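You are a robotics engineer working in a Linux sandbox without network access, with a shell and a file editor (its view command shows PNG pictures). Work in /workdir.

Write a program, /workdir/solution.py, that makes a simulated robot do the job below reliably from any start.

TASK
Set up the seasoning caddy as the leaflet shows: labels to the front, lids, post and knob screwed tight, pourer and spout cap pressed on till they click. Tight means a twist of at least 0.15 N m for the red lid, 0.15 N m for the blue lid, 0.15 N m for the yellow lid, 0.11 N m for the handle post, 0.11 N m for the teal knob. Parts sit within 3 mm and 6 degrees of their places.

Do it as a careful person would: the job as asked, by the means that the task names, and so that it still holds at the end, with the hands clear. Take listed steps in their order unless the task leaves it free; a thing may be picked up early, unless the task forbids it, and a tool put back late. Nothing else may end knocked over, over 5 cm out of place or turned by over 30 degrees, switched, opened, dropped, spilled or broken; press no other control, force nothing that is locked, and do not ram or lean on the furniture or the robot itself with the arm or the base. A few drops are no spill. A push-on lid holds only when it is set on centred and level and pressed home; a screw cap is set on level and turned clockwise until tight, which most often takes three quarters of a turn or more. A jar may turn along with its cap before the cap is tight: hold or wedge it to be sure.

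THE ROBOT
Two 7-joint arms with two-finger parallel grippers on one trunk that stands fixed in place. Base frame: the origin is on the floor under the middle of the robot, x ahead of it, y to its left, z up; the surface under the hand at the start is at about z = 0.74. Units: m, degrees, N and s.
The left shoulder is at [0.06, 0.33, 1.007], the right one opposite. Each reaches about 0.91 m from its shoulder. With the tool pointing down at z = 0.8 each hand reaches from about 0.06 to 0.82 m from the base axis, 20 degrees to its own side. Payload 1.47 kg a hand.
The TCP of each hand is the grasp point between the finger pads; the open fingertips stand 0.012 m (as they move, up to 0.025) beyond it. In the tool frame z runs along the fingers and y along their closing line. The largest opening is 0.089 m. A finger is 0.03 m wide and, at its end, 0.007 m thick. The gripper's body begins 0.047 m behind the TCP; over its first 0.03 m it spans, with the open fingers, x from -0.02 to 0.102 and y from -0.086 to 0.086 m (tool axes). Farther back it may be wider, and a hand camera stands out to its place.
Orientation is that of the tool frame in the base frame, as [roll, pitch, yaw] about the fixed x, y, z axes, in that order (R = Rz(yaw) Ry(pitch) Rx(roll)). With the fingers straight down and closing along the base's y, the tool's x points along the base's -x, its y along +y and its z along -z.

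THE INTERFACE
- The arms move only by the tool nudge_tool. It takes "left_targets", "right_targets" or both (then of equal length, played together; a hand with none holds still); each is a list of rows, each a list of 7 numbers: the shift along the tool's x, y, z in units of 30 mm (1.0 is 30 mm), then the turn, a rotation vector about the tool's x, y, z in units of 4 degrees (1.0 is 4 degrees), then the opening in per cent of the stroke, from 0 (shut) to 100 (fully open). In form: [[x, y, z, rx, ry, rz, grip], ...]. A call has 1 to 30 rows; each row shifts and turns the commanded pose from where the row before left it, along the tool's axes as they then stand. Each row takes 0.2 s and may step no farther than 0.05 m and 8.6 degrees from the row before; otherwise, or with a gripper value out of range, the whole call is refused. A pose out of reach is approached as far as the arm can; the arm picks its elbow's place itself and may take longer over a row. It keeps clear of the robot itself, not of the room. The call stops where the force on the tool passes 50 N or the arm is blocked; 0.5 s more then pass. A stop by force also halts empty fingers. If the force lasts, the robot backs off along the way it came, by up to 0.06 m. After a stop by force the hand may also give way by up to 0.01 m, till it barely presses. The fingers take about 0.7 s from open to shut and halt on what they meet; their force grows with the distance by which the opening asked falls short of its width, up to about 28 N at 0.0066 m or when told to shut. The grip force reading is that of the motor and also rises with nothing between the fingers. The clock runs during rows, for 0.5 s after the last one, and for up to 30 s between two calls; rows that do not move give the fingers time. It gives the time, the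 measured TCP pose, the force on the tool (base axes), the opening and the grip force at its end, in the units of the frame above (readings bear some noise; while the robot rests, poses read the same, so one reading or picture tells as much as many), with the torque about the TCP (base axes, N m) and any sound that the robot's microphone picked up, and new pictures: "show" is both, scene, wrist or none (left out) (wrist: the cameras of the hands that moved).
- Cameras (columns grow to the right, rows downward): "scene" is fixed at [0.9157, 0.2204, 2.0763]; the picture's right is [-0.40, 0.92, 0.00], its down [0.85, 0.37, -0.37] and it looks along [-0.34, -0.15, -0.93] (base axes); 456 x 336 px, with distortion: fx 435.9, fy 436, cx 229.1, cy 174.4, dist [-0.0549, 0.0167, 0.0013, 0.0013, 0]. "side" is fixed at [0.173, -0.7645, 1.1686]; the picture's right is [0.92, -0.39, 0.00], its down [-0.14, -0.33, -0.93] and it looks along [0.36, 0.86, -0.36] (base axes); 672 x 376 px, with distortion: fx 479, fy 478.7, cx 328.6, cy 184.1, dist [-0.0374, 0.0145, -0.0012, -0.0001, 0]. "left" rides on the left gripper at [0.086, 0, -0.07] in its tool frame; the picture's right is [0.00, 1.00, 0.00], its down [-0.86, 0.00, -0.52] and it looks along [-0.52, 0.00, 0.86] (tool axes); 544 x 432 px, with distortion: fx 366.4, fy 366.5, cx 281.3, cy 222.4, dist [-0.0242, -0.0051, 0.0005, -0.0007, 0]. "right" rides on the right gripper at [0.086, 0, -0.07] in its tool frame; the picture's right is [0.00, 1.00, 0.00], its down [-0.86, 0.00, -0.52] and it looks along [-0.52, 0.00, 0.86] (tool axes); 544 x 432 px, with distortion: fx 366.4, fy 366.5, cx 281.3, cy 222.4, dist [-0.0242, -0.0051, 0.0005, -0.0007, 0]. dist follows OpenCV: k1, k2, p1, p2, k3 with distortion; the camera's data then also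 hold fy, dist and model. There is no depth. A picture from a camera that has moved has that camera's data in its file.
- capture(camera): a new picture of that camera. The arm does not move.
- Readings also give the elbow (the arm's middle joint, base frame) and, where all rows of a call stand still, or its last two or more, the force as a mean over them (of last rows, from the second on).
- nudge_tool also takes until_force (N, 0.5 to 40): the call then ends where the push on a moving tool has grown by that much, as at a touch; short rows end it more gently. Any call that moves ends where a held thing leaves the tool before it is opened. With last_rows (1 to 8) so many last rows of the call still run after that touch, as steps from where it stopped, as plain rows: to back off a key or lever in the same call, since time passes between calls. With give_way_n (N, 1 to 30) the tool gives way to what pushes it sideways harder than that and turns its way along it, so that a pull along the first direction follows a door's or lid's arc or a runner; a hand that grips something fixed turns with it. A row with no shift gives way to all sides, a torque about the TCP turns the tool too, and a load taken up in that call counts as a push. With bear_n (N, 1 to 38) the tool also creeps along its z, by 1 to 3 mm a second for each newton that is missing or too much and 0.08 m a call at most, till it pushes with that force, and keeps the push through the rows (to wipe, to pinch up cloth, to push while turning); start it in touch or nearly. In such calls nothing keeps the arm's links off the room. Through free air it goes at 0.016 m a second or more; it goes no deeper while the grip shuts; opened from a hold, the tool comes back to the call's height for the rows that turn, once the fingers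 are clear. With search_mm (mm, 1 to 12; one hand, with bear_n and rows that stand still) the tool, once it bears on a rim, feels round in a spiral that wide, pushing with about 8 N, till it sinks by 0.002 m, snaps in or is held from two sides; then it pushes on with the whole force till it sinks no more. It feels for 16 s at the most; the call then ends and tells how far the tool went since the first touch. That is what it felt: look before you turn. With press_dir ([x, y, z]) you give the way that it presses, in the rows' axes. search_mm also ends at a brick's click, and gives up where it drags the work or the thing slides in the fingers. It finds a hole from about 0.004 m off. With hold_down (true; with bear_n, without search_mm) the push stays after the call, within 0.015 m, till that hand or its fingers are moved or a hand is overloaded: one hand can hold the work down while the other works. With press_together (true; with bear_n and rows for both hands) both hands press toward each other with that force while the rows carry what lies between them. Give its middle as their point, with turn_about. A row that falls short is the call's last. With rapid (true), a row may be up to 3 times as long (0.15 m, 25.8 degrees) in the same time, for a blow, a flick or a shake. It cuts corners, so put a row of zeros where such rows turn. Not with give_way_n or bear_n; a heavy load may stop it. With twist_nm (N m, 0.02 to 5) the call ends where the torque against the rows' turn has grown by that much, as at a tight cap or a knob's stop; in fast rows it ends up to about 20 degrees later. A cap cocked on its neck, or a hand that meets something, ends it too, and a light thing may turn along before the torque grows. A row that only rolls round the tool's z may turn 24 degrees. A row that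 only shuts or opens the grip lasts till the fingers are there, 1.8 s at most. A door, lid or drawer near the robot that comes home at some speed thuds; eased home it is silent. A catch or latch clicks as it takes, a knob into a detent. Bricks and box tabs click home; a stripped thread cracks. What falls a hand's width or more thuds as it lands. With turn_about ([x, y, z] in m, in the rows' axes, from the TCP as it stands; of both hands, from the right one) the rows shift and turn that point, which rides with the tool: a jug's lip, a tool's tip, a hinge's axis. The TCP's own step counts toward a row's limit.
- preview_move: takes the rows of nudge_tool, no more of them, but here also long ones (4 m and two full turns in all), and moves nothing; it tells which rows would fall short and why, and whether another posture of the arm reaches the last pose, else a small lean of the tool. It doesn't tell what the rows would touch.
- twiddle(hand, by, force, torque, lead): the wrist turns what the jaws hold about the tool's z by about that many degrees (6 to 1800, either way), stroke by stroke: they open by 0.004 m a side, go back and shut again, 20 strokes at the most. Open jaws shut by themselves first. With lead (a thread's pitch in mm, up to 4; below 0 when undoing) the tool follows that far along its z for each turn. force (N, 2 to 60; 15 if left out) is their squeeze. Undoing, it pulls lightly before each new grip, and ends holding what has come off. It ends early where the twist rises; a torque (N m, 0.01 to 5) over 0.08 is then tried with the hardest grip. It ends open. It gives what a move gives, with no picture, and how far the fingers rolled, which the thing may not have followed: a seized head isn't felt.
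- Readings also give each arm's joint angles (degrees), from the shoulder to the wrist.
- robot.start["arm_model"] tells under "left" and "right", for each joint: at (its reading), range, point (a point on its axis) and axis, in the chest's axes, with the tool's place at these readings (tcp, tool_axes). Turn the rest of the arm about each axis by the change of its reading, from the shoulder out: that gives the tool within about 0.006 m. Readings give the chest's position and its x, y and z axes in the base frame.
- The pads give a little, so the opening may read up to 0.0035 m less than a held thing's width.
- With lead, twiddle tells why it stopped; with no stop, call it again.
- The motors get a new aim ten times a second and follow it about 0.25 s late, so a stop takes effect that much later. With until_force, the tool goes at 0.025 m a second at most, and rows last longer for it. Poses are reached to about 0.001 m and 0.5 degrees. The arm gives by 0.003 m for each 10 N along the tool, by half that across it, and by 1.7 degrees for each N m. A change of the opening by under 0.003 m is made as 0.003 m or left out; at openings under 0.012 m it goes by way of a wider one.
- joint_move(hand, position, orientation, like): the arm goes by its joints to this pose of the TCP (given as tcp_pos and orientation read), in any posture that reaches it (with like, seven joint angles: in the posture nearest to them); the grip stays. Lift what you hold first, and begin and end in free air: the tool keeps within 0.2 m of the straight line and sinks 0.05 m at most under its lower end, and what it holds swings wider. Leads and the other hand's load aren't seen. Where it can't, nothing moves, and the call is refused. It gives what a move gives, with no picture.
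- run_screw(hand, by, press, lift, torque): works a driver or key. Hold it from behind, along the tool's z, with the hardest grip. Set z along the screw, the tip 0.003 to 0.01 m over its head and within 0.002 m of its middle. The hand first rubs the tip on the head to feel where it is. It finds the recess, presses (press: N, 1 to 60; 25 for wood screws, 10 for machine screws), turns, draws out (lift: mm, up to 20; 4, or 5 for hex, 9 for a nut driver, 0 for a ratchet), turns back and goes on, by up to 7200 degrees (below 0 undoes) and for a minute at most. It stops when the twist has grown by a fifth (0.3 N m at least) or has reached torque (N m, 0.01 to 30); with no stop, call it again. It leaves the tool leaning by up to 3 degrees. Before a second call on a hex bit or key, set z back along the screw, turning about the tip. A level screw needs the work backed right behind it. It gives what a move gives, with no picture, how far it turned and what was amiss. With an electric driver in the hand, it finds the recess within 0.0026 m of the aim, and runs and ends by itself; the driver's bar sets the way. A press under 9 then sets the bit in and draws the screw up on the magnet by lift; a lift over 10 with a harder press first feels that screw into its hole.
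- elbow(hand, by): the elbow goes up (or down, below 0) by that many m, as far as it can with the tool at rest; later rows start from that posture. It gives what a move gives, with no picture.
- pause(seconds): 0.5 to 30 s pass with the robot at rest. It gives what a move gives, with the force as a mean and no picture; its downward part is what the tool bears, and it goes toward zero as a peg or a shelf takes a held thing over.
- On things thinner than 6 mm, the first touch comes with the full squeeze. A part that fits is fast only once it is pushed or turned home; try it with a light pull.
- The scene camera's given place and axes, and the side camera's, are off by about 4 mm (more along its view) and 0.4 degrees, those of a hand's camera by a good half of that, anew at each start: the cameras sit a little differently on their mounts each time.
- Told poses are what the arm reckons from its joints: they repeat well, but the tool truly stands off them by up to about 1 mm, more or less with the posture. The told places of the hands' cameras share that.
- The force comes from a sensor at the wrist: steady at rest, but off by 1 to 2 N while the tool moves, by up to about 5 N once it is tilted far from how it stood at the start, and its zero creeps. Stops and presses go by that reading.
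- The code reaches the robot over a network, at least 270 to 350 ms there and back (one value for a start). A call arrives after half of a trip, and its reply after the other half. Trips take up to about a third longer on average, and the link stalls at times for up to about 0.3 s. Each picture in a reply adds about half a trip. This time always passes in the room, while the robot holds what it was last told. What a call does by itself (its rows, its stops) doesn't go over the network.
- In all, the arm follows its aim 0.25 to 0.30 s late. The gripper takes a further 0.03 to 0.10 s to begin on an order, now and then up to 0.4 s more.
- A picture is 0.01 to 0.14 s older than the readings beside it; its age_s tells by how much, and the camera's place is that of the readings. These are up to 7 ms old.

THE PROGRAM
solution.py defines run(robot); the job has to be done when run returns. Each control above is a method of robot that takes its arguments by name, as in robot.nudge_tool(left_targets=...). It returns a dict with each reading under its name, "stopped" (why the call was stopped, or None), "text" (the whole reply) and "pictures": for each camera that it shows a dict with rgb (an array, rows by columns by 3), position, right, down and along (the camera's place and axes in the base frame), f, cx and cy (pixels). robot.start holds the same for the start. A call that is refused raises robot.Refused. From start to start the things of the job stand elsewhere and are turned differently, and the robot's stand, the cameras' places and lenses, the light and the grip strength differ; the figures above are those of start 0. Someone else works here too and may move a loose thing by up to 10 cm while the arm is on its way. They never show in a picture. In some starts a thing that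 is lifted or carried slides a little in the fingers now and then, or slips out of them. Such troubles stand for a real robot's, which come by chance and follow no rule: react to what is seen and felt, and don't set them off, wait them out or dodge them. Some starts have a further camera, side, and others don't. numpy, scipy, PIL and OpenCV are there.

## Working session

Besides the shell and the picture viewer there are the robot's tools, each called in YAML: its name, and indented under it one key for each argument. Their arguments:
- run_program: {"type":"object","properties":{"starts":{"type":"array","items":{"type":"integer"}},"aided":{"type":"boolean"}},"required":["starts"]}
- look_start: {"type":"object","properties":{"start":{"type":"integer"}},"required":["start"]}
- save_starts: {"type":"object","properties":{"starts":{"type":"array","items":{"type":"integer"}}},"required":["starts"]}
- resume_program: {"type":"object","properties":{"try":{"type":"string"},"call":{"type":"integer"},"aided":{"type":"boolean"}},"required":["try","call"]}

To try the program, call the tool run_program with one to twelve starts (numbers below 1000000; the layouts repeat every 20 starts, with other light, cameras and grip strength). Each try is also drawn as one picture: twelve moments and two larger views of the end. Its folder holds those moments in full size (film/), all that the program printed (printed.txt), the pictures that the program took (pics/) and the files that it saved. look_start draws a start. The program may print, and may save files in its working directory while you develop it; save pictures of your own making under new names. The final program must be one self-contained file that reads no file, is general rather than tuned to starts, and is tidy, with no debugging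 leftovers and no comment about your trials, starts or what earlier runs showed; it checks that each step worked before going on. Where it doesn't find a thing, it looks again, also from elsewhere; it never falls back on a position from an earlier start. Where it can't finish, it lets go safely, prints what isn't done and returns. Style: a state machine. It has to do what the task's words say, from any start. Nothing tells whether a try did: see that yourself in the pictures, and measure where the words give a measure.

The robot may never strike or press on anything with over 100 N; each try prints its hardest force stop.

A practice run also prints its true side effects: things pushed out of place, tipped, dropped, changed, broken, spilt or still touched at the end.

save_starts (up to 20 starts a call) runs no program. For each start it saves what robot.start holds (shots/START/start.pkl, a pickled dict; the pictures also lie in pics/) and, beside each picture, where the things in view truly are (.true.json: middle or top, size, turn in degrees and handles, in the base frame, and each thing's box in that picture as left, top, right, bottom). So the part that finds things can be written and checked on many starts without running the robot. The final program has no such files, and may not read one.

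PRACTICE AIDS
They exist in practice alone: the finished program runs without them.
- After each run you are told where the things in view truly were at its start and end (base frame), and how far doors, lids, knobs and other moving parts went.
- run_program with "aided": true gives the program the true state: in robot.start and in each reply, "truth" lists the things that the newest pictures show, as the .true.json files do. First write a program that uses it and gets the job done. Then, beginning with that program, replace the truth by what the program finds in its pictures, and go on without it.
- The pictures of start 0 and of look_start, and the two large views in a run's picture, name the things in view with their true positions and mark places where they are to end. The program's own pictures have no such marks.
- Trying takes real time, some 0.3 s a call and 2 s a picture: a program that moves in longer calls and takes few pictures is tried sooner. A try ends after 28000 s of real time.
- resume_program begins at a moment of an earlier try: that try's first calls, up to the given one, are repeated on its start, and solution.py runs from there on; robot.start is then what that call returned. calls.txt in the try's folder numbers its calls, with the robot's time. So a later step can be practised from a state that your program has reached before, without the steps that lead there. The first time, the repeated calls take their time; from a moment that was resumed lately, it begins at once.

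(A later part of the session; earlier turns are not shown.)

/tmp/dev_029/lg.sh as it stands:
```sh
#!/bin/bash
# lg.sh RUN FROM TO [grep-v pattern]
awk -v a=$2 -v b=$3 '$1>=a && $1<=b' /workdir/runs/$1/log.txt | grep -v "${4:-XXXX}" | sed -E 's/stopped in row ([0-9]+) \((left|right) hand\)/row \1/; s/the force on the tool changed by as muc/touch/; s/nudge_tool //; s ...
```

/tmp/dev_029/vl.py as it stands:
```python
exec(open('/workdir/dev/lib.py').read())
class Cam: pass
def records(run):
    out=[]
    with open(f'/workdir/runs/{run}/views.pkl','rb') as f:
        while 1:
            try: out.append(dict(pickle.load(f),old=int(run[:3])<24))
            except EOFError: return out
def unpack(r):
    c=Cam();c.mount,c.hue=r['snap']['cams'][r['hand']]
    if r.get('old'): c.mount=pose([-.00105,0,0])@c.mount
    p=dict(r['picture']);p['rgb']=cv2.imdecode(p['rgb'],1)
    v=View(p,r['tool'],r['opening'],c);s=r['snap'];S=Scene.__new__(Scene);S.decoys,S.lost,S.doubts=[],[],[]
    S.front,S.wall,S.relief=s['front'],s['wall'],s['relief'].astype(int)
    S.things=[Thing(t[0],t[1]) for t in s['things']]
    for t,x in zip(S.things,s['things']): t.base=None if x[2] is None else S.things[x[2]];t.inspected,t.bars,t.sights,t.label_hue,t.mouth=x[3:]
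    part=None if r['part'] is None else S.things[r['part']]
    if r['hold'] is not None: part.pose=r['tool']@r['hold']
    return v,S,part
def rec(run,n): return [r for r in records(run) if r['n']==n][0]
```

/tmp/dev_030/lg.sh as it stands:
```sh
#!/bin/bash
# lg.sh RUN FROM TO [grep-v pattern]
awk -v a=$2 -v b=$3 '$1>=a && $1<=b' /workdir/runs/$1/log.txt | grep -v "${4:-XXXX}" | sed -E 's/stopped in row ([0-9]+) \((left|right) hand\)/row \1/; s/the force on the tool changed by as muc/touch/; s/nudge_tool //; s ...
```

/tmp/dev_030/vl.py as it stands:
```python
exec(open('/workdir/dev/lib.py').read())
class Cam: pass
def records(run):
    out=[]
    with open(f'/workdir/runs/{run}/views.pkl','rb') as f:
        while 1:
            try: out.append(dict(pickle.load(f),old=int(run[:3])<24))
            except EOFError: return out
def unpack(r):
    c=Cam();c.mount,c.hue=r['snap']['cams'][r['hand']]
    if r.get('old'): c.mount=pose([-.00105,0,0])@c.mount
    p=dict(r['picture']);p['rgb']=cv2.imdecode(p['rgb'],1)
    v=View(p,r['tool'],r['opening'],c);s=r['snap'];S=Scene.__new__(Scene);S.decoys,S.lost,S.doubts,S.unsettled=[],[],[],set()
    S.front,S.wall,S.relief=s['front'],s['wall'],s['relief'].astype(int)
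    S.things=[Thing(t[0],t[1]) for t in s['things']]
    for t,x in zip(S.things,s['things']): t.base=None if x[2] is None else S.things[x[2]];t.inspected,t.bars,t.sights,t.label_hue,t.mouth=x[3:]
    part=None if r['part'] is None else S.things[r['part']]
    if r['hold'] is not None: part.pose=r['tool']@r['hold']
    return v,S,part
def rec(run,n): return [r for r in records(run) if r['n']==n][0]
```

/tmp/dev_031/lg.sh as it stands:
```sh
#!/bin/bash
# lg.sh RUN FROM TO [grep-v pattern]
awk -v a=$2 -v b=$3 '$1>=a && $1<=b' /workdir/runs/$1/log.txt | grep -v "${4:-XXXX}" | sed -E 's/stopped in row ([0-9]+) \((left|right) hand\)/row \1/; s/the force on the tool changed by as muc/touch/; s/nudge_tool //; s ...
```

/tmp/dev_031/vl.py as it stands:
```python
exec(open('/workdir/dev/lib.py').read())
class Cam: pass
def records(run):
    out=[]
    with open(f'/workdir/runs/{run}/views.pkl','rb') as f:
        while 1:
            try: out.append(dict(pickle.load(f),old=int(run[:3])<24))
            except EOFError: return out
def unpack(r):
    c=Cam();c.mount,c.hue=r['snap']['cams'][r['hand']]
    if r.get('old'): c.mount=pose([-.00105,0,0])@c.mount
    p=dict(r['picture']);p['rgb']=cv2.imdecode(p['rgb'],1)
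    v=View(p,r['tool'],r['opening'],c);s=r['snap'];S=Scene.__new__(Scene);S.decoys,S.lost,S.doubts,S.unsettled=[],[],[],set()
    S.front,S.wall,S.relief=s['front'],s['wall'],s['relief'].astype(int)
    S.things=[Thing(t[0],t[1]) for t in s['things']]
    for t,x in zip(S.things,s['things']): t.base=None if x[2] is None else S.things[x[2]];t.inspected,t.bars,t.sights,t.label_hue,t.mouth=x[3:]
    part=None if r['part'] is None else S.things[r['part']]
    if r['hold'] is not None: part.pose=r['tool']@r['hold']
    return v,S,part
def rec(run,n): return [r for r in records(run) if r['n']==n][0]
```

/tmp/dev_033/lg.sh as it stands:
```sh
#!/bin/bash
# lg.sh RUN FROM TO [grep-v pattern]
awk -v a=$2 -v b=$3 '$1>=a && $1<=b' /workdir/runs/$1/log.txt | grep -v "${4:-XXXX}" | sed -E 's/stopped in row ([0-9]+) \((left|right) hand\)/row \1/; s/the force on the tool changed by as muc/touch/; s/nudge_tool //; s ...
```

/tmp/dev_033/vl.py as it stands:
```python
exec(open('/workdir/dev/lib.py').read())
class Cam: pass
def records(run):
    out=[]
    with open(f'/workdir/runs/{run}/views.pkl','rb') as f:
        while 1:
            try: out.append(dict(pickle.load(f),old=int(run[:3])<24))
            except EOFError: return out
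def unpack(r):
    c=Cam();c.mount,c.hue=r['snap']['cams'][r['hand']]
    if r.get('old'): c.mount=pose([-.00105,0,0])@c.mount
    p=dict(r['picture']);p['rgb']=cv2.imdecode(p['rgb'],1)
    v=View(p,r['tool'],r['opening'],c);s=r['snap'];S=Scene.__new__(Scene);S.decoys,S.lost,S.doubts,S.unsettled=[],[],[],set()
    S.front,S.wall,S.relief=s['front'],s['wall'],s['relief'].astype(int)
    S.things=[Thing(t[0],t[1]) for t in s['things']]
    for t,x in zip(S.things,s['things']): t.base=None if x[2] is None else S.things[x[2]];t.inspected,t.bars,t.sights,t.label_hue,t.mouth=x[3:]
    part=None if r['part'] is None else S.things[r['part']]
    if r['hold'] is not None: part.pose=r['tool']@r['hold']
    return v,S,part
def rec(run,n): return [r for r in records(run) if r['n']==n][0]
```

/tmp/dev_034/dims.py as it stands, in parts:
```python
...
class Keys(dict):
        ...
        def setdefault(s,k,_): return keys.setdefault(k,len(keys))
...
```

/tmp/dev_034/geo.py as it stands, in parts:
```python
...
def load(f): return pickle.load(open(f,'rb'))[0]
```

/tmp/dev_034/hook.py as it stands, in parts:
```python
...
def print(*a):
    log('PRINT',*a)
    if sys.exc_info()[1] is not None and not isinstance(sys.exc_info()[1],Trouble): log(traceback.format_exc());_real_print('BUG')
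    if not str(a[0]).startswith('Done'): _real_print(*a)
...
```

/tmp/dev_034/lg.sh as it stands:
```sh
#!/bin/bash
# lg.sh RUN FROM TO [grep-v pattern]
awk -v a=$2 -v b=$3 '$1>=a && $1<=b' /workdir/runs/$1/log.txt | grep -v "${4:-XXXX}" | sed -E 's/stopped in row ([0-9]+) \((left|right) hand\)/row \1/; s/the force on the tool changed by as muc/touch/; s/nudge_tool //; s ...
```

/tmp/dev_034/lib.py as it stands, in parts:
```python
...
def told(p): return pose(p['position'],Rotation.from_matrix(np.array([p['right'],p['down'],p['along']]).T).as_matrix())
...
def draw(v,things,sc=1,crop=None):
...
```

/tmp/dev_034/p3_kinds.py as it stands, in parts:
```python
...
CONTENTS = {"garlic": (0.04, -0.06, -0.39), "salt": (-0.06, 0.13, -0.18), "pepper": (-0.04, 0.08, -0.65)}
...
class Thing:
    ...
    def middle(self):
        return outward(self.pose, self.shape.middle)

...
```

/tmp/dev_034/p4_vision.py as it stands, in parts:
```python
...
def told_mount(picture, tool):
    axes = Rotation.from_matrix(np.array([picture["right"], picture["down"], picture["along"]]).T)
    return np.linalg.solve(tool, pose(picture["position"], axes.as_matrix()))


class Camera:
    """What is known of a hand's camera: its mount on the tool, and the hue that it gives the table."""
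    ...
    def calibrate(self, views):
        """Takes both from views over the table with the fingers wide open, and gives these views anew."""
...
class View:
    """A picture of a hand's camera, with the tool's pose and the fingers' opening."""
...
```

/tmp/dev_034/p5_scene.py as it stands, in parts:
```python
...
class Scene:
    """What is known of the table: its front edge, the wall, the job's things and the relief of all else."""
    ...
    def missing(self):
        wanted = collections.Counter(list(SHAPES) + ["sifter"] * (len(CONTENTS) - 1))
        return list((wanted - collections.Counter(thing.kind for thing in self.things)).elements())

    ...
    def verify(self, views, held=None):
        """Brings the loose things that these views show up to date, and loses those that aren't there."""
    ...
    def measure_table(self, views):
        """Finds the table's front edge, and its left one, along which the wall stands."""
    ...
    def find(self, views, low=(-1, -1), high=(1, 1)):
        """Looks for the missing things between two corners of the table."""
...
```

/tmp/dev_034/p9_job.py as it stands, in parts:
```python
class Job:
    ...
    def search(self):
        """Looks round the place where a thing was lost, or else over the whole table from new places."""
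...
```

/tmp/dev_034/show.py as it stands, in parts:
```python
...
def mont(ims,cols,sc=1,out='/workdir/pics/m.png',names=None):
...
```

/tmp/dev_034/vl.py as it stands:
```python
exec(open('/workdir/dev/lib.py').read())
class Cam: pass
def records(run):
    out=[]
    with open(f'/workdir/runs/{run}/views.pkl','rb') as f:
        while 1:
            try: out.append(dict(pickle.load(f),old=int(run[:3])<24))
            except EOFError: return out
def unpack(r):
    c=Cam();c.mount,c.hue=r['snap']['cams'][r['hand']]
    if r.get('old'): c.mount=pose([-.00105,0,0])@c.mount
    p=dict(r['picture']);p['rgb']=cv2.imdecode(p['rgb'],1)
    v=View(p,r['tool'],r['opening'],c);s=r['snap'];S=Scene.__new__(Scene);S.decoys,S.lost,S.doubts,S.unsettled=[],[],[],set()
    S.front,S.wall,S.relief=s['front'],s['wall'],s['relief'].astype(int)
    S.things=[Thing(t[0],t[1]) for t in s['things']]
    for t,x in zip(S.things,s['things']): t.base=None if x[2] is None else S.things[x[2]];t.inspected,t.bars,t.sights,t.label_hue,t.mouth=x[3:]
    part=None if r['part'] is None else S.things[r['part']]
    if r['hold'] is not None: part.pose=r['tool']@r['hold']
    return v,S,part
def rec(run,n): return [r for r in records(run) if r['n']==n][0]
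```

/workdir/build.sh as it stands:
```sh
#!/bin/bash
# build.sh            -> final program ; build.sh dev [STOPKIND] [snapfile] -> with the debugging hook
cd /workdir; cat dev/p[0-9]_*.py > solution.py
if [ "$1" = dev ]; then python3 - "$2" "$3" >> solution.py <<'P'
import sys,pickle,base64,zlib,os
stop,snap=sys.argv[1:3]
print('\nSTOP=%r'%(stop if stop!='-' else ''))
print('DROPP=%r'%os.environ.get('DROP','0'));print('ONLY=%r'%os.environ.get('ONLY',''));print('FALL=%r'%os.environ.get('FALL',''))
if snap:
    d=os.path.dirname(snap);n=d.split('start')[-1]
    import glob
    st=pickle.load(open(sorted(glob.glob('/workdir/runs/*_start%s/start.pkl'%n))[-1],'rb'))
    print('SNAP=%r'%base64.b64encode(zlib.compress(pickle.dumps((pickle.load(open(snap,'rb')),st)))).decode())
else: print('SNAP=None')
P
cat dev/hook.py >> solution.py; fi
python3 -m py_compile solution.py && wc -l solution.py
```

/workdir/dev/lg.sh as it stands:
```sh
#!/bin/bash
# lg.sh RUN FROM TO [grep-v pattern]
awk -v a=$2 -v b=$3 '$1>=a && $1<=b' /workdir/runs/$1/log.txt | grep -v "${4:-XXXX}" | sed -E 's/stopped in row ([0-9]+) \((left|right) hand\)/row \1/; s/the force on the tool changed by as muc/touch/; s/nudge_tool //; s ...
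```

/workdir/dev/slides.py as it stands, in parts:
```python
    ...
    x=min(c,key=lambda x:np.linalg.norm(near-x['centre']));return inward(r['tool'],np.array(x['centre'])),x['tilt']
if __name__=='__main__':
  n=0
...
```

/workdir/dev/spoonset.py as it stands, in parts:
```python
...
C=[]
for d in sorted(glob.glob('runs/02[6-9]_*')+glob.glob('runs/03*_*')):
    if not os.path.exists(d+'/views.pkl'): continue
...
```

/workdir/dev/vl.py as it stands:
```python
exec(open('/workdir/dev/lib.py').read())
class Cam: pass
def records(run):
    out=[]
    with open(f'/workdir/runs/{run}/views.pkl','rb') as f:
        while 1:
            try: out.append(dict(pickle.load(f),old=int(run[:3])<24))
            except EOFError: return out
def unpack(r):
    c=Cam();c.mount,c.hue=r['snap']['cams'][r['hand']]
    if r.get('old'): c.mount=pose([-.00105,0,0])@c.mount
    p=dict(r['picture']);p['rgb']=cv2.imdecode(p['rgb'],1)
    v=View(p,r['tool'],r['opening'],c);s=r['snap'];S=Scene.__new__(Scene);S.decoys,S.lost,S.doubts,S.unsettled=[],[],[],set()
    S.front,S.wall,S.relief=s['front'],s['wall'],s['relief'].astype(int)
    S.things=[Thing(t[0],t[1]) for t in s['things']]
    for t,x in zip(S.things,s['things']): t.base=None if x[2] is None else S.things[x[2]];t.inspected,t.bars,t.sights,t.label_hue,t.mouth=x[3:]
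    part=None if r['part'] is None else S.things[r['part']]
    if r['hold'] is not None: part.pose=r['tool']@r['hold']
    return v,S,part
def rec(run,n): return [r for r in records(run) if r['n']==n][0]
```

View /workdir/pics/m.png

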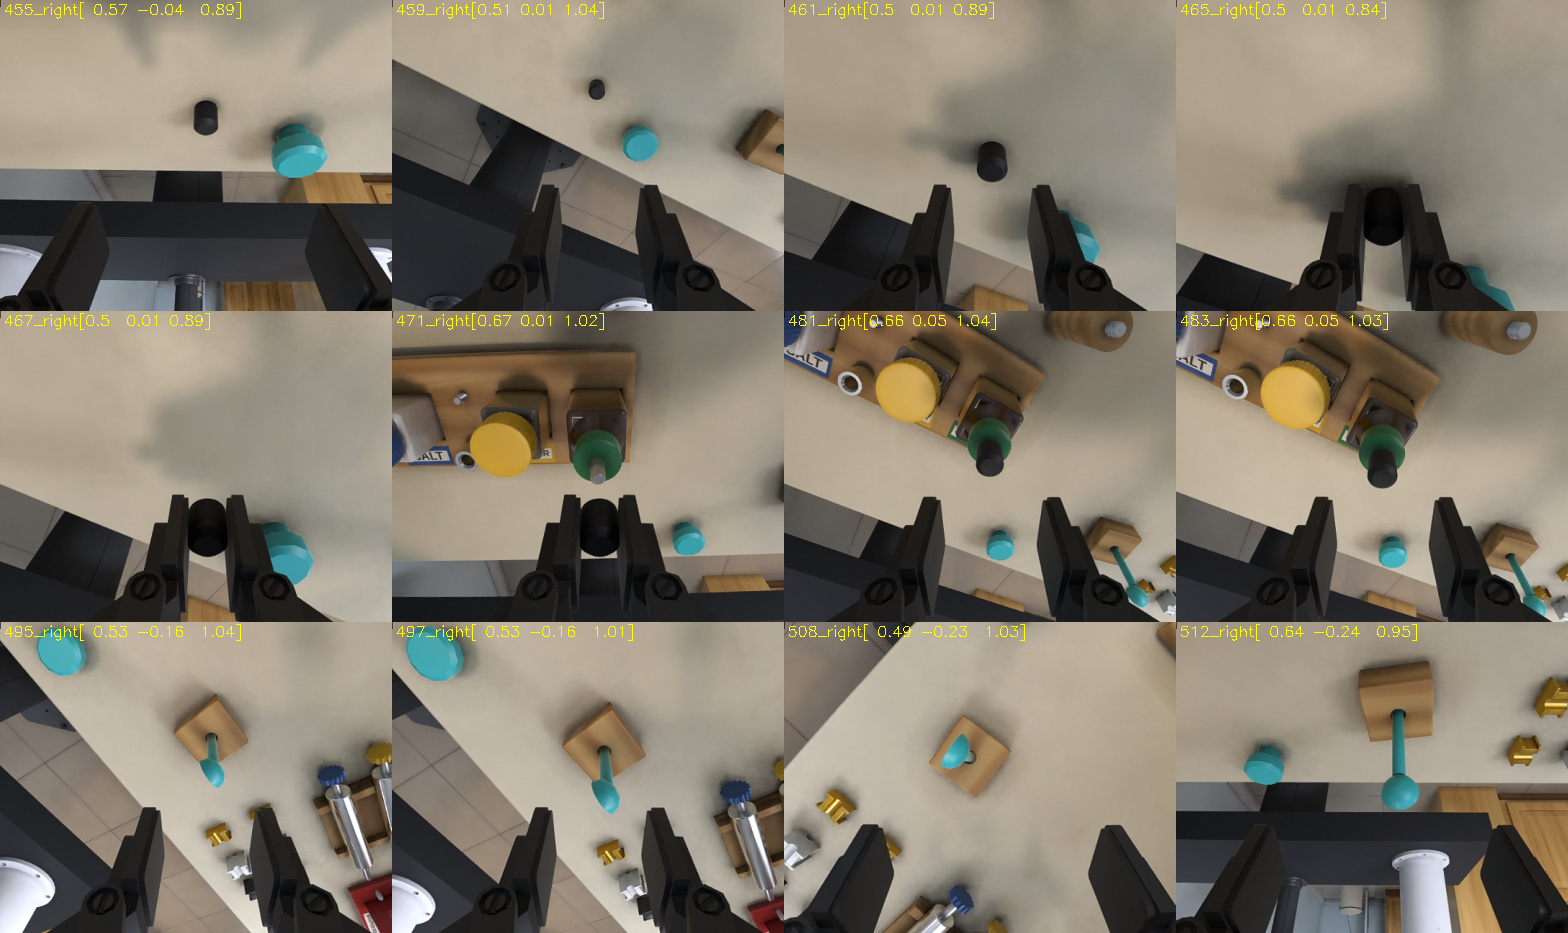

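```bash
cd /workdir; export OMP_NUM_THREADS=1 OPENBLAS_NUM_THREADS=1; python3 - <<'E'
import glob,json,numpy as np
F=sorted(glob.glob('runs/034_start205/pics/*.json'))
print(json.load(open(F[6])).keys())
print(' '.join(f.split('/')[-1][:-5].replace('_right','r').replace('_left','l')+'%s'%np.round(json.load(open(f))['position'],2) for f in F[4:45]).replace('  ',' '))
E
cat dev/tfind.py; ONLY="post" ./build.sh dev -
```

```text
dict_keys(['position', 'right', 'down', 'along', 'f', 'cx', 'cy', 'fy', 'dist', 'model', 'age_s'])
009r[ 0.35 -0.45 1.15] 014r[ 0.44 -0.18 1.15] 019r[ 0.62 -0.18 1.16] 024r[ 0.48 -0.19 1.16] 029r[ 0.5 -0.16 1.15] 034r[ 0.4 -0.4  1.13] 035l[0.39 0.3 1.15] 044l[0.49 0.07 1.16] 049l[0.5 0.22 1.12] 054l[0.62 0.27 1.16] 059l[0.44 0.25 1.15] 064l[0.63 0.31 1.11] 069l[0.47 0.29 1.16] 074l[0.69 0.08 1.03] 080l[0.76 0.2 0.92] 085l[0.74 0.23 1. ] 090l[ 0.58 -0.07 1.08] 101r[ 0.73 -0.16 1.08] 107r[0.65 0.03 1.08] 116l[0.67 0.46 1.04] 118l[0.67 0.46 0.95] 123l[0.67 0.46 0.87] 125l[0.67 0.46 0.94] 130l[0.59 0.1 0.93] 136l[0.59 0.1 0.96] 140l[0.54 0.48 1.04] 143l[0.54 0.48 0.95] 147l[0.54 0.48 0.87] 150l[0.54 0.48 0.95] 154l[0.59 0.17 0.93] 160l[0.59 0.17 0.96] 164l[0.41 0.4 1.04] 167l[0.41 0.4 0.97] 171l[0.41 0.4 0.88] 173l[0.41 0.4 0.97] 178l[ 0.59 -0.08 0.94] 185l[ 0.58 -0.08 0.98] 189l[0.77 0.05 1.04] 191l[0.77 0.05 0.95] 196l[0.77 0.05 0.88] 198l[0.77 0.05 0.95]
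exec(open('/workdir/dev/lib.py').read())
import time
KINDS=list(SHAPES)+['sifter']*2
for s in map(int,sys.argv[1:]):
    V,TH=load_views(s);t0=time.time()
    S=Scene();S.measure_table(V);S.find(V);S.verify(V);F=S.things;t1=time.time();o=[];L=[]
    for t in F:
        _,sc=sight(t.kind,t.pose,V,S.without(t),on_table(.003,6*(t.kind in PERIODS or tilt_of(t.pose)>45)))
        m=min((x for x in TH if x.kind==t.kind),key=lambda x:np.linalg.norm(outward(x.pose,x.shape.middle)-t.middle))
        e=np.linalg.norm(outward(m.pose,m.shape.middle)-t.middle)*1e3
        dy=wrap(yaw_of(t.pose)-yaw_of(m.pose),PERIODS.get(t.kind,1))
        if e>6 or abs(dy)>8*(1+99*(t.kind=='spoon')) or abs(tilt_of(t.pose)-tilt_of(m.pose))>10 or sc<.4: o.append('%s e%.0f dy%.0f sc%.2f'%(t.kind,e,dy,sc))
        if t.kind in POCKETS:
            ks=label_sides(t);k=ks[0];kt=int(round(wrap(yaw_of(m.pose)-yaw_of(t.pose))/90))%4
            L.append((np.delete(t.bars,kt).max(),t.bars[kt] if t.sights[kt]>.4 else 9))
            if t.label_hue.any() and t.kind!='cruet' and max(CONTENTS,key=lambda k:t.label_hue@unit(COLOURS[POCKETS[k][1]][:2]))!=t.kind: o.append('colour %s %s'%(t.kind,t.label_hue))
            if len(ks)>1: o.append(t.kind[0]+str(len(ks))+'?'+'!'*(kt not in ks))
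            elif abs(wrap(yaw_of(t.pose)+90*k-yaw_of(m.pose)))>30: o.append('WRONG LABEL %s %s %s'%(t.kind,'',''))
    S.fill(.28);S.carve(V)
    print(s,len(F),'front %.3f wall %.3f'%(S.front,S.wall),'bare %.2f lab %.2f'%(max(l[0] for l in L),min(l[1] for l in L)),o,flush=True)
    pickle.dump((S.front,S.wall,S.relief,[(t.kind,t.pose) for t in F]),open(f'/workdir/data/scene{s}.pkl','wb'))
2453 solution.py
```

run_program:
  starts: [205,206,208]
  aided: true

```text
start 205: the program ran to its end; ended at 301 s after 107 calls; force stops 0; side effects: none; picture: runs/035_start205/film.png
truly, at the start (base frame, m): bamboo caddy base middle [0.586, 0.134, 0.769], turned -90.0 degrees; garlic shaker middle [0.454, 0.466, 0.783], turned 11.0 degrees; sifter top middle [0.672, 0.436, 0.748], turned -85.0 degrees; salt shaker middle [0.587, 0.432, 0.783], turned 20.0 degrees; sifter top middle [0.487, 0.283, 0.748], turned -134.0 degrees; pepper shaker middle [0.688, 0.079, 0.783], turned 161.0 degrees; sifter top middle [0.676, -0.069, 0.748], turned -27.0 degrees; oyster sauce cruet middle [0.396, 0.321, 0.796], turned 77.0 degrees; teal spice spoon middle [0.488, -0.255, 0.802], turned -82.0 degrees; red lid middle [0.428, 0.031, 0.752], turned -63.0 degrees; blue lid middle [0.403, 0.104, 0.752], turned -107.0 degrees; yellow lid middle [0.438, 0.209, 0.752], turned -125.0 degrees; green pourer middle [0.519, -0.085, 0.759], turned -52.0 degrees; black spout cap middle [0.432, -0.034, 0.751], turned -106.0 degrees; handle post middle [0.687, -0.015, 0.811], turned -88.0 degrees; teal knob middle [0.405, -0.109, 0.757], turned -13.0 degrees
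truly, at the end (base frame, m): bamboo caddy base middle [0.586, 0.134, 0.769], turned -90.0 degrees; garlic shaker middle [0.454, 0.466, 0.783], turned 11.0 degrees; sifter top middle [0.672, 0.436, 0.748], turned -85.0 degrees; salt shaker middle [0.587, 0.432, 0.783], turned 20.0 degrees; sifter top middle [0.487, 0.283, 0.748], turned -134.0 degrees; pepper shaker middle [0.688, 0.079, 0.783], turned 161.0 degrees; sifter top middle [0.676, -0.069, 0.748], turned -27.0 degrees; oyster sauce cruet middle [0.396, 0.321, 0.796], turned 77.0 degrees; teal spice spoon middle [0.488, -0.255, 0.802], turned -82.0 degrees; red lid middle [0.428, 0.031, 0.752], turned -63.0 degrees; blue lid middle [0.403, 0.104, 0.752], turned -107.0 degrees; yellow lid middle [0.438, 0.209, 0.752], turned -125.0 degrees; green pourer middle [0.519, -0.085, 0.759], turned -52.0 degrees; black spout cap middle [0.432, -0.034, 0.751], turned -106.0 degrees; handle post middle [0.606, 0.134, 0.841], turned -58.0 degrees; teal knob middle [0.405, -0.109, 0.757], turned -13.0 degrees
The caddy is set up.

start 206: the program ran to its end; ended at 321 s after 112 calls; force stops 0; side effects: none; picture: runs/035_start206/film.png
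truly, at the start (base frame, m): bamboo caddy base middle [0.637, 0.047, 0.769], turned -87.0 degrees; garlic shaker middle [0.485, 0.132, 0.783], turned 5.0 degrees; sifter top middle [0.528, -0.069, 0.748], turned -141.0 degrees; salt shaker middle [0.524, 0.295, 0.783], turned -177.0 degrees; sifter top middle [0.704, 0.284, 0.748], turned -172.0 degrees; pepper shaker middle [0.456, 0.233, 0.783], turned 3.0 degrees; sifter top middle [0.369, 0.206, 0.748], turned -112.0 degrees; oyster sauce cruet middle [0.697, 0.375, 0.796], turned 26.0 degrees; teal spice spoon middle [0.559, -0.352, 0.802], turned -76.0 degrees; red lid middle [0.453, -0.058, 0.752], turned 57.0 degrees; blue lid middle [0.43, 0.019, 0.752], turned -106.0 degrees; yellow lid middle [0.397, 0.122, 0.752], turned -153.0 degrees; green pourer middle [0.501, -0.197, 0.759], turned -80.0 degrees; black spout cap middle [0.407, -0.152, 0.751], turned -117.0 degrees; handle post middle [0.678, -0.254, 0.811], turned -120.0 degrees; teal knob middle [0.578, -0.224, 0.757], turned 24.0 degrees
truly, at the end (base frame, m): bamboo caddy base middle [0.637, 0.048, 0.769], turned -87.0 degrees; garlic shaker middle [0.485, 0.132, 0.783], turned 5.0 degrees; sifter top middle [0.528, -0.069, 0.748], turned -141.0 degrees; salt shaker middle [0.524, 0.295, 0.783], turned -177.0 degrees; sifter top middle [0.704, 0.284, 0.748], turned -172.0 degrees; pepper shaker middle [0.456, 0.233, 0.783], turned 3.0 degrees; sifter top middle [0.369, 0.206, 0.748], turned -112.0 degrees; oyster sauce cruet middle [0.697, 0.375, 0.796], turned 26.0 degrees; teal spice spoon middle [0.559, -0.352, 0.802], turned -76.0 degrees; red lid middle [0.453, -0.058, 0.752], turned 57.0 degrees; blue lid middle [0.43, 0.019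, 0.752], turned -106.0 degrees; yellow lid middle [0.397, 0.122, 0.752], turned -153.0 degrees; green pourer middle [0.501, -0.197, 0.759], turned -80.0 degrees; black spout cap middle [0.407, -0.152, 0.751], turned -117.0 degrees; handle post middle [0.657, 0.049, 0.841], turned -146.0 degrees; teal knob middle [0.578, -0.224, 0.757], turned 24.0 degrees
The caddy is set up.

start 208: the program ran to its end; ended at 271 s after 102 calls; force stops 0; side effects: none; picture: runs/035_start208/film.png
truly, at the start (base frame, m): bamboo caddy base middle [0.482, 0.093, 0.769], turned -98.0 degrees; garlic shaker middle [0.333, 0.46, 0.783], turned -110.0 degrees; sifter top middle [0.334, -0.023, 0.748], turned 90.0 degrees; salt shaker middle [0.515, 0.474, 0.783], turned 122.0 degrees; sifter top middle [0.517, -0.275, 0.748], turned -85.0 degrees; pepper shaker middle [0.375, 0.382, 0.783], turned 163.0 degrees; sifter top middle [0.464, -0.187, 0.748], turned 78.0 degrees; oyster sauce cruet middle [0.5, 0.323, 0.796], turned 18.0 degrees; teal spice spoon middle [0.324, -0.307, 0.802], turned -120.0 degrees; red lid middle [0.342, 0.111, 0.752], turned -66.0 degrees; blue lid middle [0.274, 0.017, 0.752], turned -81.0 degrees; yellow lid middle [0.352, 0.194, 0.752], turned -89.0 degrees; green pourer middle [0.355, -0.128, 0.759], turned -105.0 degrees; black spout cap middle [0.378, -0.208, 0.751], turned -126.0 degrees; handle post middle [0.54, -0.224, 0.811], turned -109.0 degrees; teal knob middle [0.296, -0.199, 0.757], turned -90.0 degrees
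truly, at the end (base frame, m): bamboo caddy base middle [0.482, 0.093, 0.769], turned -98.0 degrees; garlic shaker middle [0.333, 0.46, 0.783], turned -110.0 degrees; sifter top middle [0.334, -0.023, 0.748], turned 90.0 degrees; salt shaker middle [0.515, 0.474, 0.783], turned 122.0 degrees; sifter top middle [0.517, -0.275, 0.748], turned -85.0 degrees; pepper shaker middle [0.375, 0.382, 0.783], turned 163.0 degrees; sifter top middle [0.464, -0.187, 0.748], turned 78.0 degrees; oyster sauce cruet middle [0.5, 0.323, 0.796], turned 18.0 degrees; teal spice spoon middle [0.324, -0.307, 0.802], turned -120.0 degrees; red lid middle [0.342, 0.111, 0.752], turned -66.0 degrees; blue lid middle [0.274, 0.017, 0.752], turned -81.0 degrees; yellow lid middle [0.352, 0.194, 0.752], turned -89.0 degrees; green pourer middle [0.355, -0.128, 0.759], turned -105.0 degrees; black spout cap middle [0.378, -0.208, 0.751], turned -126.0 degrees; handle post middle [0.502, 0.09, 0.841], turned -91.0 degrees; teal knob middle [0.296, -0.199, 0.757], turned -90.0 degrees
The caddy is set up.
```

```bash
cd /workdir; export OMP_NUM_THREADS=1 OPENBLAS_NUM_THREADS=1; python3 - <<'E'
import glob,json,numpy as np,cv2
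for n in('009_right','019_right','029_right','054_left'):
    a,b=(cv2.imread(f'runs/{r}_start205/pics/{n}.png') for r in('034','035'));print(n,None if b is None else np.abs(a.astype(int)-b).mean())
F=sorted(glob.glob('runs/034_start205/pics/*.json'))
print(' '.join(f.split('/')[-1][:-5].replace('_right','r').replace('_left','l')+'%s'%np.round(json.load(open(f))['position'],2) for f in F[45:-44]).replace('  ',' '))
E
dev/lg.sh 035_start205 0 110 | head -40; for s in 206 208; do dev/lg.sh 035_start$s 60 200 | grep -A12 "seat post"; done
```

```text
009_right 2.9809481663035586
019_right None
029_right None
054_left None
202l[0.58 0.16 0.94] 208l[0.59 0.16 0.96] 212l[0.41 0.33 1.04] 214l[0.41 0.33 0.88] 219l[0.41 0.33 0.84] 221l[0.41 0.33 0.88] 225l[0.55 0.33 0.97] 231l[0.54 0.33 0.97] 240r[ 0.65 -0.03 1.07] 243r[ 0.65 -0.03 0.91] 247r[ 0.65 -0.03 0.87] 249r[ 0.65 -0.03 0.91] 253r[0.56 0.12 0.99] 259r[0.56 0.12 1. ] 267l[0.67 0.52 1.04] 271l[0.67 0.52 0.88] 275l[0.67 0.52 0.84] 277l[0.67 0.52 0.88] 281l[0.63 0.26 0.97] 287l[0.63 0.26 0.97] 291l[0.51 0.25 1.04] 293l[0.51 0.25 0.88] 299l[0.37 0.28 1.08] 304l[0.49 0.12 1.07] 309l[0.53 0.23 1.08] 313l[0.48 0.06 1.04] 315l[0.48 0.06 0.88] 320l[0.48 0.06 0.84] 322l[0.48 0.06 0.88] 326l[0.67 0.19 0.97] 342l[ 0.39 -0.04 1.04] 344l[ 0.38 -0.04 0.88] 348l[ 0.39 -0.04 0.84] 350l[ 0.39 -0.04 0.88] 356l[0.59 0.18 0.97] 381l[0.49 0.22 1.04] 383l[0.49 0.22 0.88] 388l[0.49 0.22 0.84] 390l[0.49 0.22 0.88] 394l[0.66 0.04 0.97] 412r[ 0.48 -0.01 1.04] 414r[ 0.47 -0.01 0.9 ] 418r[ 0.47 -0.01 0.84] 420r[ 0.47 -0.01 0.9 ] 425r[0.59 0.09 0.99] 434r[0.51 0.05 1.04] 436r[0.51 0.05 1.02] 451r[ 0.43 -0.04 0.96] 455r[ 0.57 -0.04 0.89] 459r[0.51 0.01 1.04]
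 0 0 survey 
 10 19 MISS [ 0.2 -1.1 -0.8]
 22 41 joint_move {} ['miss 9'] z 1.0683 op 0.0888 F [ 0. -0. 0.]
 41 72 MISS [ 0.1 1.1 -0.9]
 48 84 MISS [ 0.8 0.4 -1. ]
 52 90 joint_move {} ['miss 6'] z 1.0532 op 0.0888 F [-0. -0. 1.]
 58 99 choose 
 58 99 inspect post 
 58 99 plan post 
 58 99 approach post left tilt 10 yaw -60 q [ 24. 48. 7. 54. 1. 70. -32.]
 62 134 refit caddy 0.75 shown 0.25 moved [-0.9 -0.6] err [-0.1 -0.6 -0.3] dyaw -0.2
 62 134 refit post 0.75 shown 0.12 moved [0.1 0. ] err [-0.2 -0. -0. ]
 64 137 refit caddy 0.70 shown 0.14 moved [-0.2 0.2] err [-0.3 -0.4 -0.3] dyaw -0.2
 64 137 refit post 0.70 shown 0.14 moved [-0.1 0.1] err [-0.3 0.1 -0. ]
 64 137 refit post 0.70 shown 0.14 moved [0. 0.] err [-0.3 0.1 -0. ]
 66 144 {'until_force': 4.0} z 0.8559 op 0.0428 F [ 0. 0. -0.]
 66 144 grasp post left
 70 150 hold off 0.0 x -18.7 z 115.0 err [ 0. -0.3 -0.1] tilt 0.1/0.0
 70 150 carry post left
 73 158 set_down post left tilt 10 yaw -31 q [ 16. 2. 14. 132. 0. 36. -1.]
 74 159 hold off 0.0 x -18.7 z 115.0 err [ 0.2 -0.1 -0.1]
 75 162 {'until_force': 4.0} row 12: touch z 0.8565 op 0.0248 F [ 0. 0. -1.]
 78 167 refit caddy 0.73 shown 0.73 moved [0.5 0.4] err [ 0.2 -0.1 -0.3] dyaw -0.2
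 78 167 refit post 0.75 shown 0.14 moved [ 0.2 -0.2] err [-0.1 -0.3 -0. ]
 78 167 choose post left
 78 167 inspect post left
 78 167 plan post left
 78 167 approach post left tilt 0 yaw -30 q [ 27. 5. 3. 117. -0. 59. -0.]
 81 172 joint_move {} ['miss 7'] z 0.9696 op 0.0423 F [ 0. -0. 0.]
 82 173 refit caddy 0.71 shown 0.59 moved [-0.3 0.1] err [-0.1 -0. -0.3] dyaw -0.1
 82 173 refit post 0.78 shown 0.16 moved [-0.4 -0. ] err [-0.5 -0.3 -0. ]
 84 176 refit caddy 0.70 shown 0.56 moved [-0.2 0.3] err [-0.3 0.3 -0.3] dyaw -0.2
 84 176 refit post 0.79 shown 0.16 moved [-0.2 0.3] err [-0.7 -0.1 -0. ]
 84 176 refit post 0.79 shown 0.16 moved [0. 0.] err [-0.7 -0.1 -0. ]
 86 183 {'until_force': 4.0} z 0.8545 op 0.0423 F [ 0. -0. 0.]
 86 183 grasp post left
 90 190 hold off 0.0 x 0.5 z 114.7 err [-0.2 0.4 -0.3]
 90 190 carry post left
 91 192 MISS [1.2 0.4 0.3]
 94 196 MISS [-0.2 -1.4 1.1]
 100 212 seat post left tilt 0 yaw -117 q [ 23. 41. 4. 64. -3. 75. -90.]
 101 214 hold off 0.0 x 0.4 z 115.2 err [0.4 0.6 0. ] tilt 0.1/0.0
 101 214 refit caddy 0.74 shown 0.49 moved [ 0.6 -0.4] err [-0.7 0.6 -0.3] dyaw 0.1
 103 219 {'until_force': 5} z 0.8890 op 0.0248 F [ 3. -1. -0.]
 103 219 settle post left
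 103 219 screw post left
 104 283 twiddle {'by': 1080} ['fingers rolled: 970.0'] z 0.8849 op 0.0376 F [ 1. -0. -0.]
 105 308 twiddle {'by': 1080} the twist at the wrist rose to the torque asked for ['fingers rolled: 119.0'] z 0.8849 op 0.0376 F [ 1. -0. -0.]
 105 308 tighten post left
 109 315 torques [0.01 0.34]
 109 315 tick_off post left
 109 315 PRINT Done: post on the caddy.
 109 315 choose left
 74 151 seat post right tilt 0 yaw 112 q [ 39. 29. 6. 84. -3. 67. -66.]
 75 152 hold off 0.0 x -0.4 z 114.9 err [ 1.5 -1. 22.9] tilt 0.1/1.0
 75 152 refit caddy 0.74 shown 0.49 moved [ 2.2 -1.2] err [ 1.6 -1.1 -0.3] dyaw -0.1
 77 156 {'until_force': 5} row 6: touch z 0.9116 op 0.0245 F [ 0. -0. 1.]
 78 157 {'bear_n': 7} z 0.9115 op 0.0245 F [-1. -1. 5.]
 79 158 hold off 23.1 x -0.7 z 138.0 err [ 1.5 -0.9 -0.5] tilt 0.1/0.0
 79 158 settle post right
 81 162 MISS [-0.8 0.7 -4.1]
 82 164 come_over post right
 82 164 approach post right tilt 0 yaw 112 q [ 44. 28. -1. 79. 1. 74. -69.]
 86 169 refit caddy 0.77 shown 0.50 moved [ 0. -0.1] err [ 1.6 -1.2 -0.3] dyaw -0.1
 88 171 refit caddy 0.77 shown 0.50 moved [-0.1 0.1] err [ 1.5 -1.2 -0.3] dyaw -0.1
 88 171 refit post 0.72 shown 0.16 moved [-0.2 0.9] err [1.1 0. 2. ][ WARN:0@0.043] global loadsave.cpp:275 findDecoder imread_('runs/035_start205/pics/019_right.png'): can't open/read file: check file path/integrity
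[ WARN:0@0.051] global loadsave.cpp:275 findDecoder imread_('runs/035_start205/pics/029_right.png'): can't open/read file: check file path/integrity
[ WARN:0@0.058] global loadsave.cpp:275 findDecoder imread_('runs/035_start205/pics/054_left.png'): can't open/read file: check file path/integrity
```

```bash
cd /workdir; export OMP_NUM_THREADS=1 OPENBLAS_NUM_THREADS=1; cat > dev/replay.py <<'E'
# views of an unaided run, rebuilt from its pics/ folder
exec(open('/workdir/dev/vl.py').read())
import json
def picture(f):
    p=json.load(open(f[:-4]+'.json'));p['rgb']=cv2.imread(f)[:,:,::-1].copy();return p
_r=records('035_start205')[0];MOUNT=told_mount(_r['picture'],_r['tool'])
def view_of(f,cam=None,opening=.0888):
    p=picture(f);tool=told(p)@np.linalg.inv(MOUNT);return View(p,tool,opening,cam or Camera(p,tool))
def survey_of(run):
    F=[f for f in sorted(glob.glob(f'/workdir/runs/{run}/pics/*.png')) if '/000_' not in f]
    R=list(itertools.takewhile(lambda f:'right' in f[-10:],F));L=list(itertools.takewhile(lambda f:'left' in f[-10:] and picture(f)['position'][2]>1.095,F[len(R):]))[:7]
    V=[];cams={}
    for h,fs in(('right',R),('left',L)):
        v=view_of(fs[0]);c=cams[h]=Camera(v.picture,v.tool);V+=c.calibrate([view_of(f,c) for f in fs])
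    return V,cams,F[len(R)+len(L):]
E
cat > /tmp/t5.py <<'E'
exec(open('/workdir/dev/replay.py').read())
V,cams,rest=survey_of('034_start205');print(len(V))
S=Scene();S.measure_table(V)
_s=sightings
def sightings(kind,*a):
    r=list(_s(kind,*a))
    if kind in('post','spoon'): print(kind,[(round(s,2),t.middle.round(3)[:2]) for s,t in r])
    return r
S.find(V);S.verify(V)
for t in S.things: print(t.kind,t.middle.round(3)*1e3)
print(S.missing(),S.lost)
mont([draw(v,[t for t in S.things if t.kind in('post','spoon')]) for v in V],5,.58)
E
python3 /tmp/t5.py
```

```text
13
post [(np.float32(0.32), array([ 0.69, -0.02])), (np.float32(0.37), array([ 0.5 , -0.23])), (np.float32(0.29), array([ 0.47, -0.24]))]
spoon [(np.float32(0.45), array([ 0.48, -0.26])), (np.float32(0.3), array([ 0.42, -0.13])), (np.float32(0.18), array([ 0.42, -0.1 ]))]
caddy [587. 134. 769.]
yellow lid [439. 209. 751.]
sifter [672. 436. 748.]
sifter [676. -70. 748.]
knob [ 404. -108.  757.]
sifter [488. 283. 748.]
red lid [429.  32. 751.]
blue lid [404. 105. 751.]
salt [588. 431. 783.]
cap [433. -35. 751.]
garlic [454. 465. 783.]
pourer [518. -85. 759.]
spoon [ 485. -255.  802.]
post [ 499. -228.  811.]
cruet [396. 321. 796.]
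pepper [688.  79. 783.]
[] []
```

View /workdir/pics/m.png

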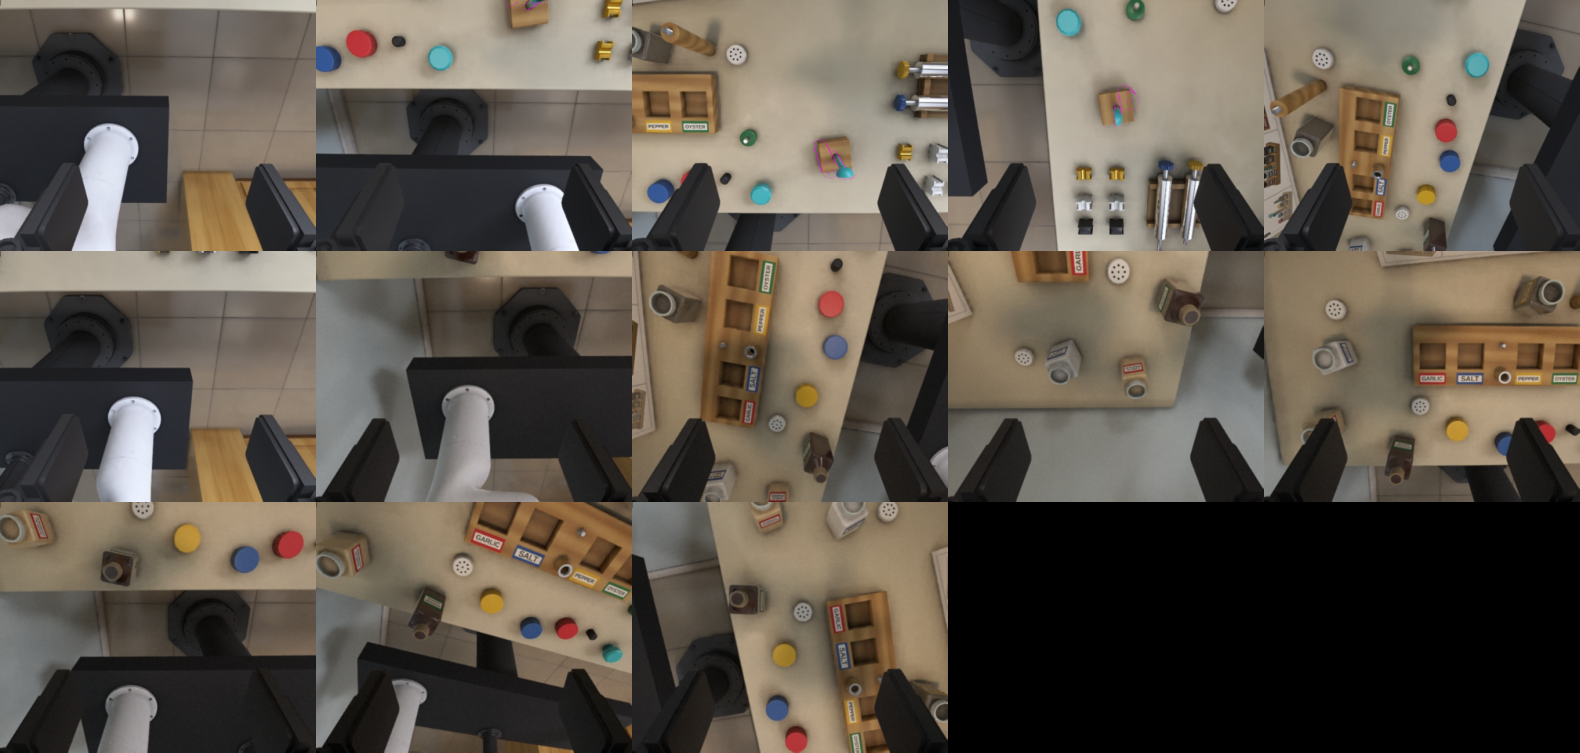

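```bash
cd /workdir; export OMP_NUM_THREADS=1 OPENBLAS_NUM_THREADS=1; python3 - <<'E'
import glob,re,collections,numpy as np
D=collections.defaultdict(list)
for f in sorted(glob.glob('runs/029_*/log.txt')+glob.glob('runs/03[0-5]_*/log.txt')):
    st=None;last=None
    for l in open(f):
        m=re.match(r'\s*\d+\s+\d+ (\w+) (.*)',l)
        if m and m[1] in 'survey choose search inspect plan come_over approach grasp hand_over carry set_down seat feel_in settle screw tighten press check tick_off unscrew recover give_up finish'.split():
            if st=='approach' and last and m[1] in('grasp',): D[last[0]].append((last[1],last[2],f[5:-8]))
            st=m[1];last=None;kind=re.sub(r' (left|right).*','',m[2]).strip()
        m=re.search(r'refit (.*) (\d\.\d\d) shown (\S+).*err \[(.*?)\]',l)
        if m and st=='approach' and m[1]==kind: last=(kind,float(m[2]),np.linalg.norm(np.array(m[4].split(),float)))
for k,v in D.items():
    g=sorted(x[0] for x in v if x[1]<4);print(k,len(g),g[:6],'median',np.median(g),'| bad',[(x[0],round(x[1])) for x in v if x[1]>=4][:12])
E
cat > dev/tsurvey.py <<'E'
# survey regression on the saved aided runs: true and best false score of each kind
exec(open('/workdir/dev/vl.py').read())
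runs=[d[5:] for d in sorted(glob.glob('runs/029_*')+glob.glob('runs/03*_*')) if os.path.exists(d+'/views.pkl')]
def survey_views(run):
    R=[]
    with open(f'/workdir/runs/{run}/views.pkl','rb') as f:
        while 1:
            r=pickle.load(f)
            if r['state']!='survey': break
            R.append(r)
    V=[];T={}
    for x in R:
        x['snap']['cams']=r['snap']['cams'];V.append(unpack(x)[0])
        for t in x['truth']: T[t['kind'],tuple(np.round(t['centre'],2))]=t
    return V,list(T.values())
_s=sightings;POOL=[]
def sightings(kind,*a):
    r=list(_s(kind,*a));POOL.append([(s,t.kind,t.middle) for s,t in r]);return r
if __name__=='__main__':
  k,n=map(int,sys.argv[1:3])
  for run in runs[k::n]:
    V,T=survey_views(run);POOL.clear();S=Scene();S.measure_table(V);S.find(V);S.verify(V)
    off=lambda kind,m:min([np.linalg.norm(m-t['centre']) for t in T if t['kind']==kind or kind in CONTENTS and t['kind'] in CONTENTS] or [1])
    o=['WRONG '+t.kind for t in S.things if min([np.linalg.norm(t.middle-x['centre']) for x in T if x['kind']==t.kind] or [1])>.012]+['MISSING '+m for m in S.missing()]
    sc={}
    for p in POOL:
        for s,kind,m in p:
            a=sc.setdefault(kind,[0,0]);i=int(off(kind,m)>.012);a[i]=max(a[i],s)
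    print(run,o,' '.join('%s %.2f/%.2f'%(k,*a) for k,a in sc.items() if a[0]<a[1]+.15 or a[0]<.4),flush=True)
E
(python3 dev/tsurvey.py 0 2 > /tmp/sv0.txt 2>&1 &) ; timeout 570 python3 dev/tsurvey.py 1 2 > /tmp/sv1.txt 2>&1; cat /tmp/sv0.txt /tmp/sv1.txt
```

```text
salt 56 [0.43, 0.45, 0.47, 0.47, 0.48, 0.52] median 0.595 | bad [(0.38, 19)]
garlic 67 [0.37, 0.4, 0.44, 0.45, 0.47, 0.48] median 0.57 | bad [(0.27, 10)]
cruet 52 [0.3, 0.32, 0.34, 0.34, 0.35, 0.35] median 0.435 | bad []
pepper 53 [0.24, 0.29, 0.32, 0.32, 0.42, 0.42] median 0.53 | bad []
sifter 168 [0.24, 0.4, 0.6, 0.64, 0.64, 0.65] median 0.88 | bad [(0.36, 455), (0.42, 450), (0.35, 449), (0.33, 444), (0.38, 455), (0.46, 454), (0.25, 18), (0.39, 11), (0.37, 10)]
blue lid 51 [0.48, 0.49, 0.5, 0.51, 0.52, 0.52] median 0.6 | bad []
yellow lid 49 [0.59, 0.6, 0.6, 0.6, 0.6, 0.6] median 0.65 | bad []
red lid 69 [0.52, 0.55, 0.55, 0.55, 0.55, 0.56] median 0.64 | bad []
pourer 49 [0.44, 0.44, 0.45, 0.45, 0.47, 0.47] median 0.52 | bad [(0.3, 9), (0.25, 18), (0.22, 31)]
cap 50 [0.53, 0.57, 0.58, 0.62, 0.62, 0.63] median 0.715 | bad [(0.24, 245), (0.24, 278), (0.47, 263), (0.4, 256), (0.52, 256)]
post 74 [0.61, 0.64, 0.66, 0.67, 0.69, 0.69] median 0.79 | bad [(0.76, 13)]
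knob 75 [0.61, 0.62, 0.63, 0.63, 0.64, 0.64] median 0.68 | bad []
spoon 75 [0.4, 0.47, 0.51, 0.53, 0.53, 0.54] median 0.62 | bad [(0.4, 19), (0.53, 5), (0.85, 4), (0.67, 22), (0.66, 21), (0.73, 4), (0.73, 6), (0.73, 6), (0.73, 6)]
029_start40 [] spoon 0.38/0.37
029_start43 [] cruet 0.40/0.18 spoon 0.50/0.39
029_start45 [] cruet 0.40/0.21
029_start49 [] 
029_start53 [] cruet 0.39/0.20 spoon 0.46/0.36
029_start56 [] cap 0.55/0.44 cruet 0.39/0.19
030_start60 [] cruet 0.39/0.16 spoon 0.31/0.41
030_start62 [] spoon 0.40/0.34
030_start64 [] spoon 0.47/0.33
030_start66 [] spoon 0.34/0.39
030_start68 [] cap 0.56/0.41
030_start70 [] cruet 0.39/0.17 spoon 0.47/0.34
031_start80 [] cruet 0.39/0.17 spoon 0.32/0.42
031_start82 [] cruet 0.37/0.19 spoon 0.44/0.34
031_start84 [] cruet 0.40/0.18 spoon 0.40/0.33
031_start86 [] spoon 0.45/0.37
032_start100 ['WRONG spoon'] spoon 0.33/0.38
032_start102 [] cruet 0.31/0.19 spoon 0.35/0.34
032_start104 [] spoon 0.41/0.35
032_start106 ['MISSING spoon'] pepper 0.39/0.00 spoon 0.17/0.37
032_start108 [] cruet 0.39/0.16
032_start110 [] cruet 0.37/0.17 spoon 0.45/0.36
033_start112 [] cruet 0.38/0.18 spoon 0.39/0.29
033_start114 [] cap 0.54/0.41 cruet 0.38/0.16
033_start116 [] 
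033_start118 [] 
033_start124 [] spoon 0.50/0.39
029_start41 [] 
029_start44 [] spoon 0.35/0.34
029_start46 [] spoon 0.41/0.39
029_start51 [] cap 0.49/0.45 cruet 0.37/0.17 post 0.49/0.40 spoon 0.43/0.35
029_start55 [] cruet 0.36/0.15 spoon 0.31/0.26
029_start59 ['MISSING sifter'] cap 0.54/0.43 cruet 0.38/0.14
030_start61 [] cruet 0.31/0.16
030_start63 [] spoon 0.49/0.38
030_start65 [] 
030_start67 [] cruet 0.39/0.16 spoon 0.42/0.33
030_start69 [] 
030_start79 [] 
031_start81 [] cruet 0.36/0.18
031_start83 [] spoon 0.51/0.39
031_start85 [] cruet 0.35/0.15
031_start87 [] 
032_start101 [] cruet 0.36/0.18
032_start103 [] spoon 0.49/0.39
032_start105 [] cruet 0.36/0.15 spoon 0.40/0.29
032_start107 [] 
032_start109 [] 
032_start111 [] cap 0.57/0.44 cruet 0.38/0.17 post 0.50/0.39 spoon 0.43/0.34
033_start113 [] cruet 0.36/0.19 spoon 0.37/0.32
033_start115 [] cruet 0.37/0.22 spoon 0.27/0.27
033_start117 [] cap 0.46/0.36 cruet 0.35/0.15 spoon 0.44/0.35
```

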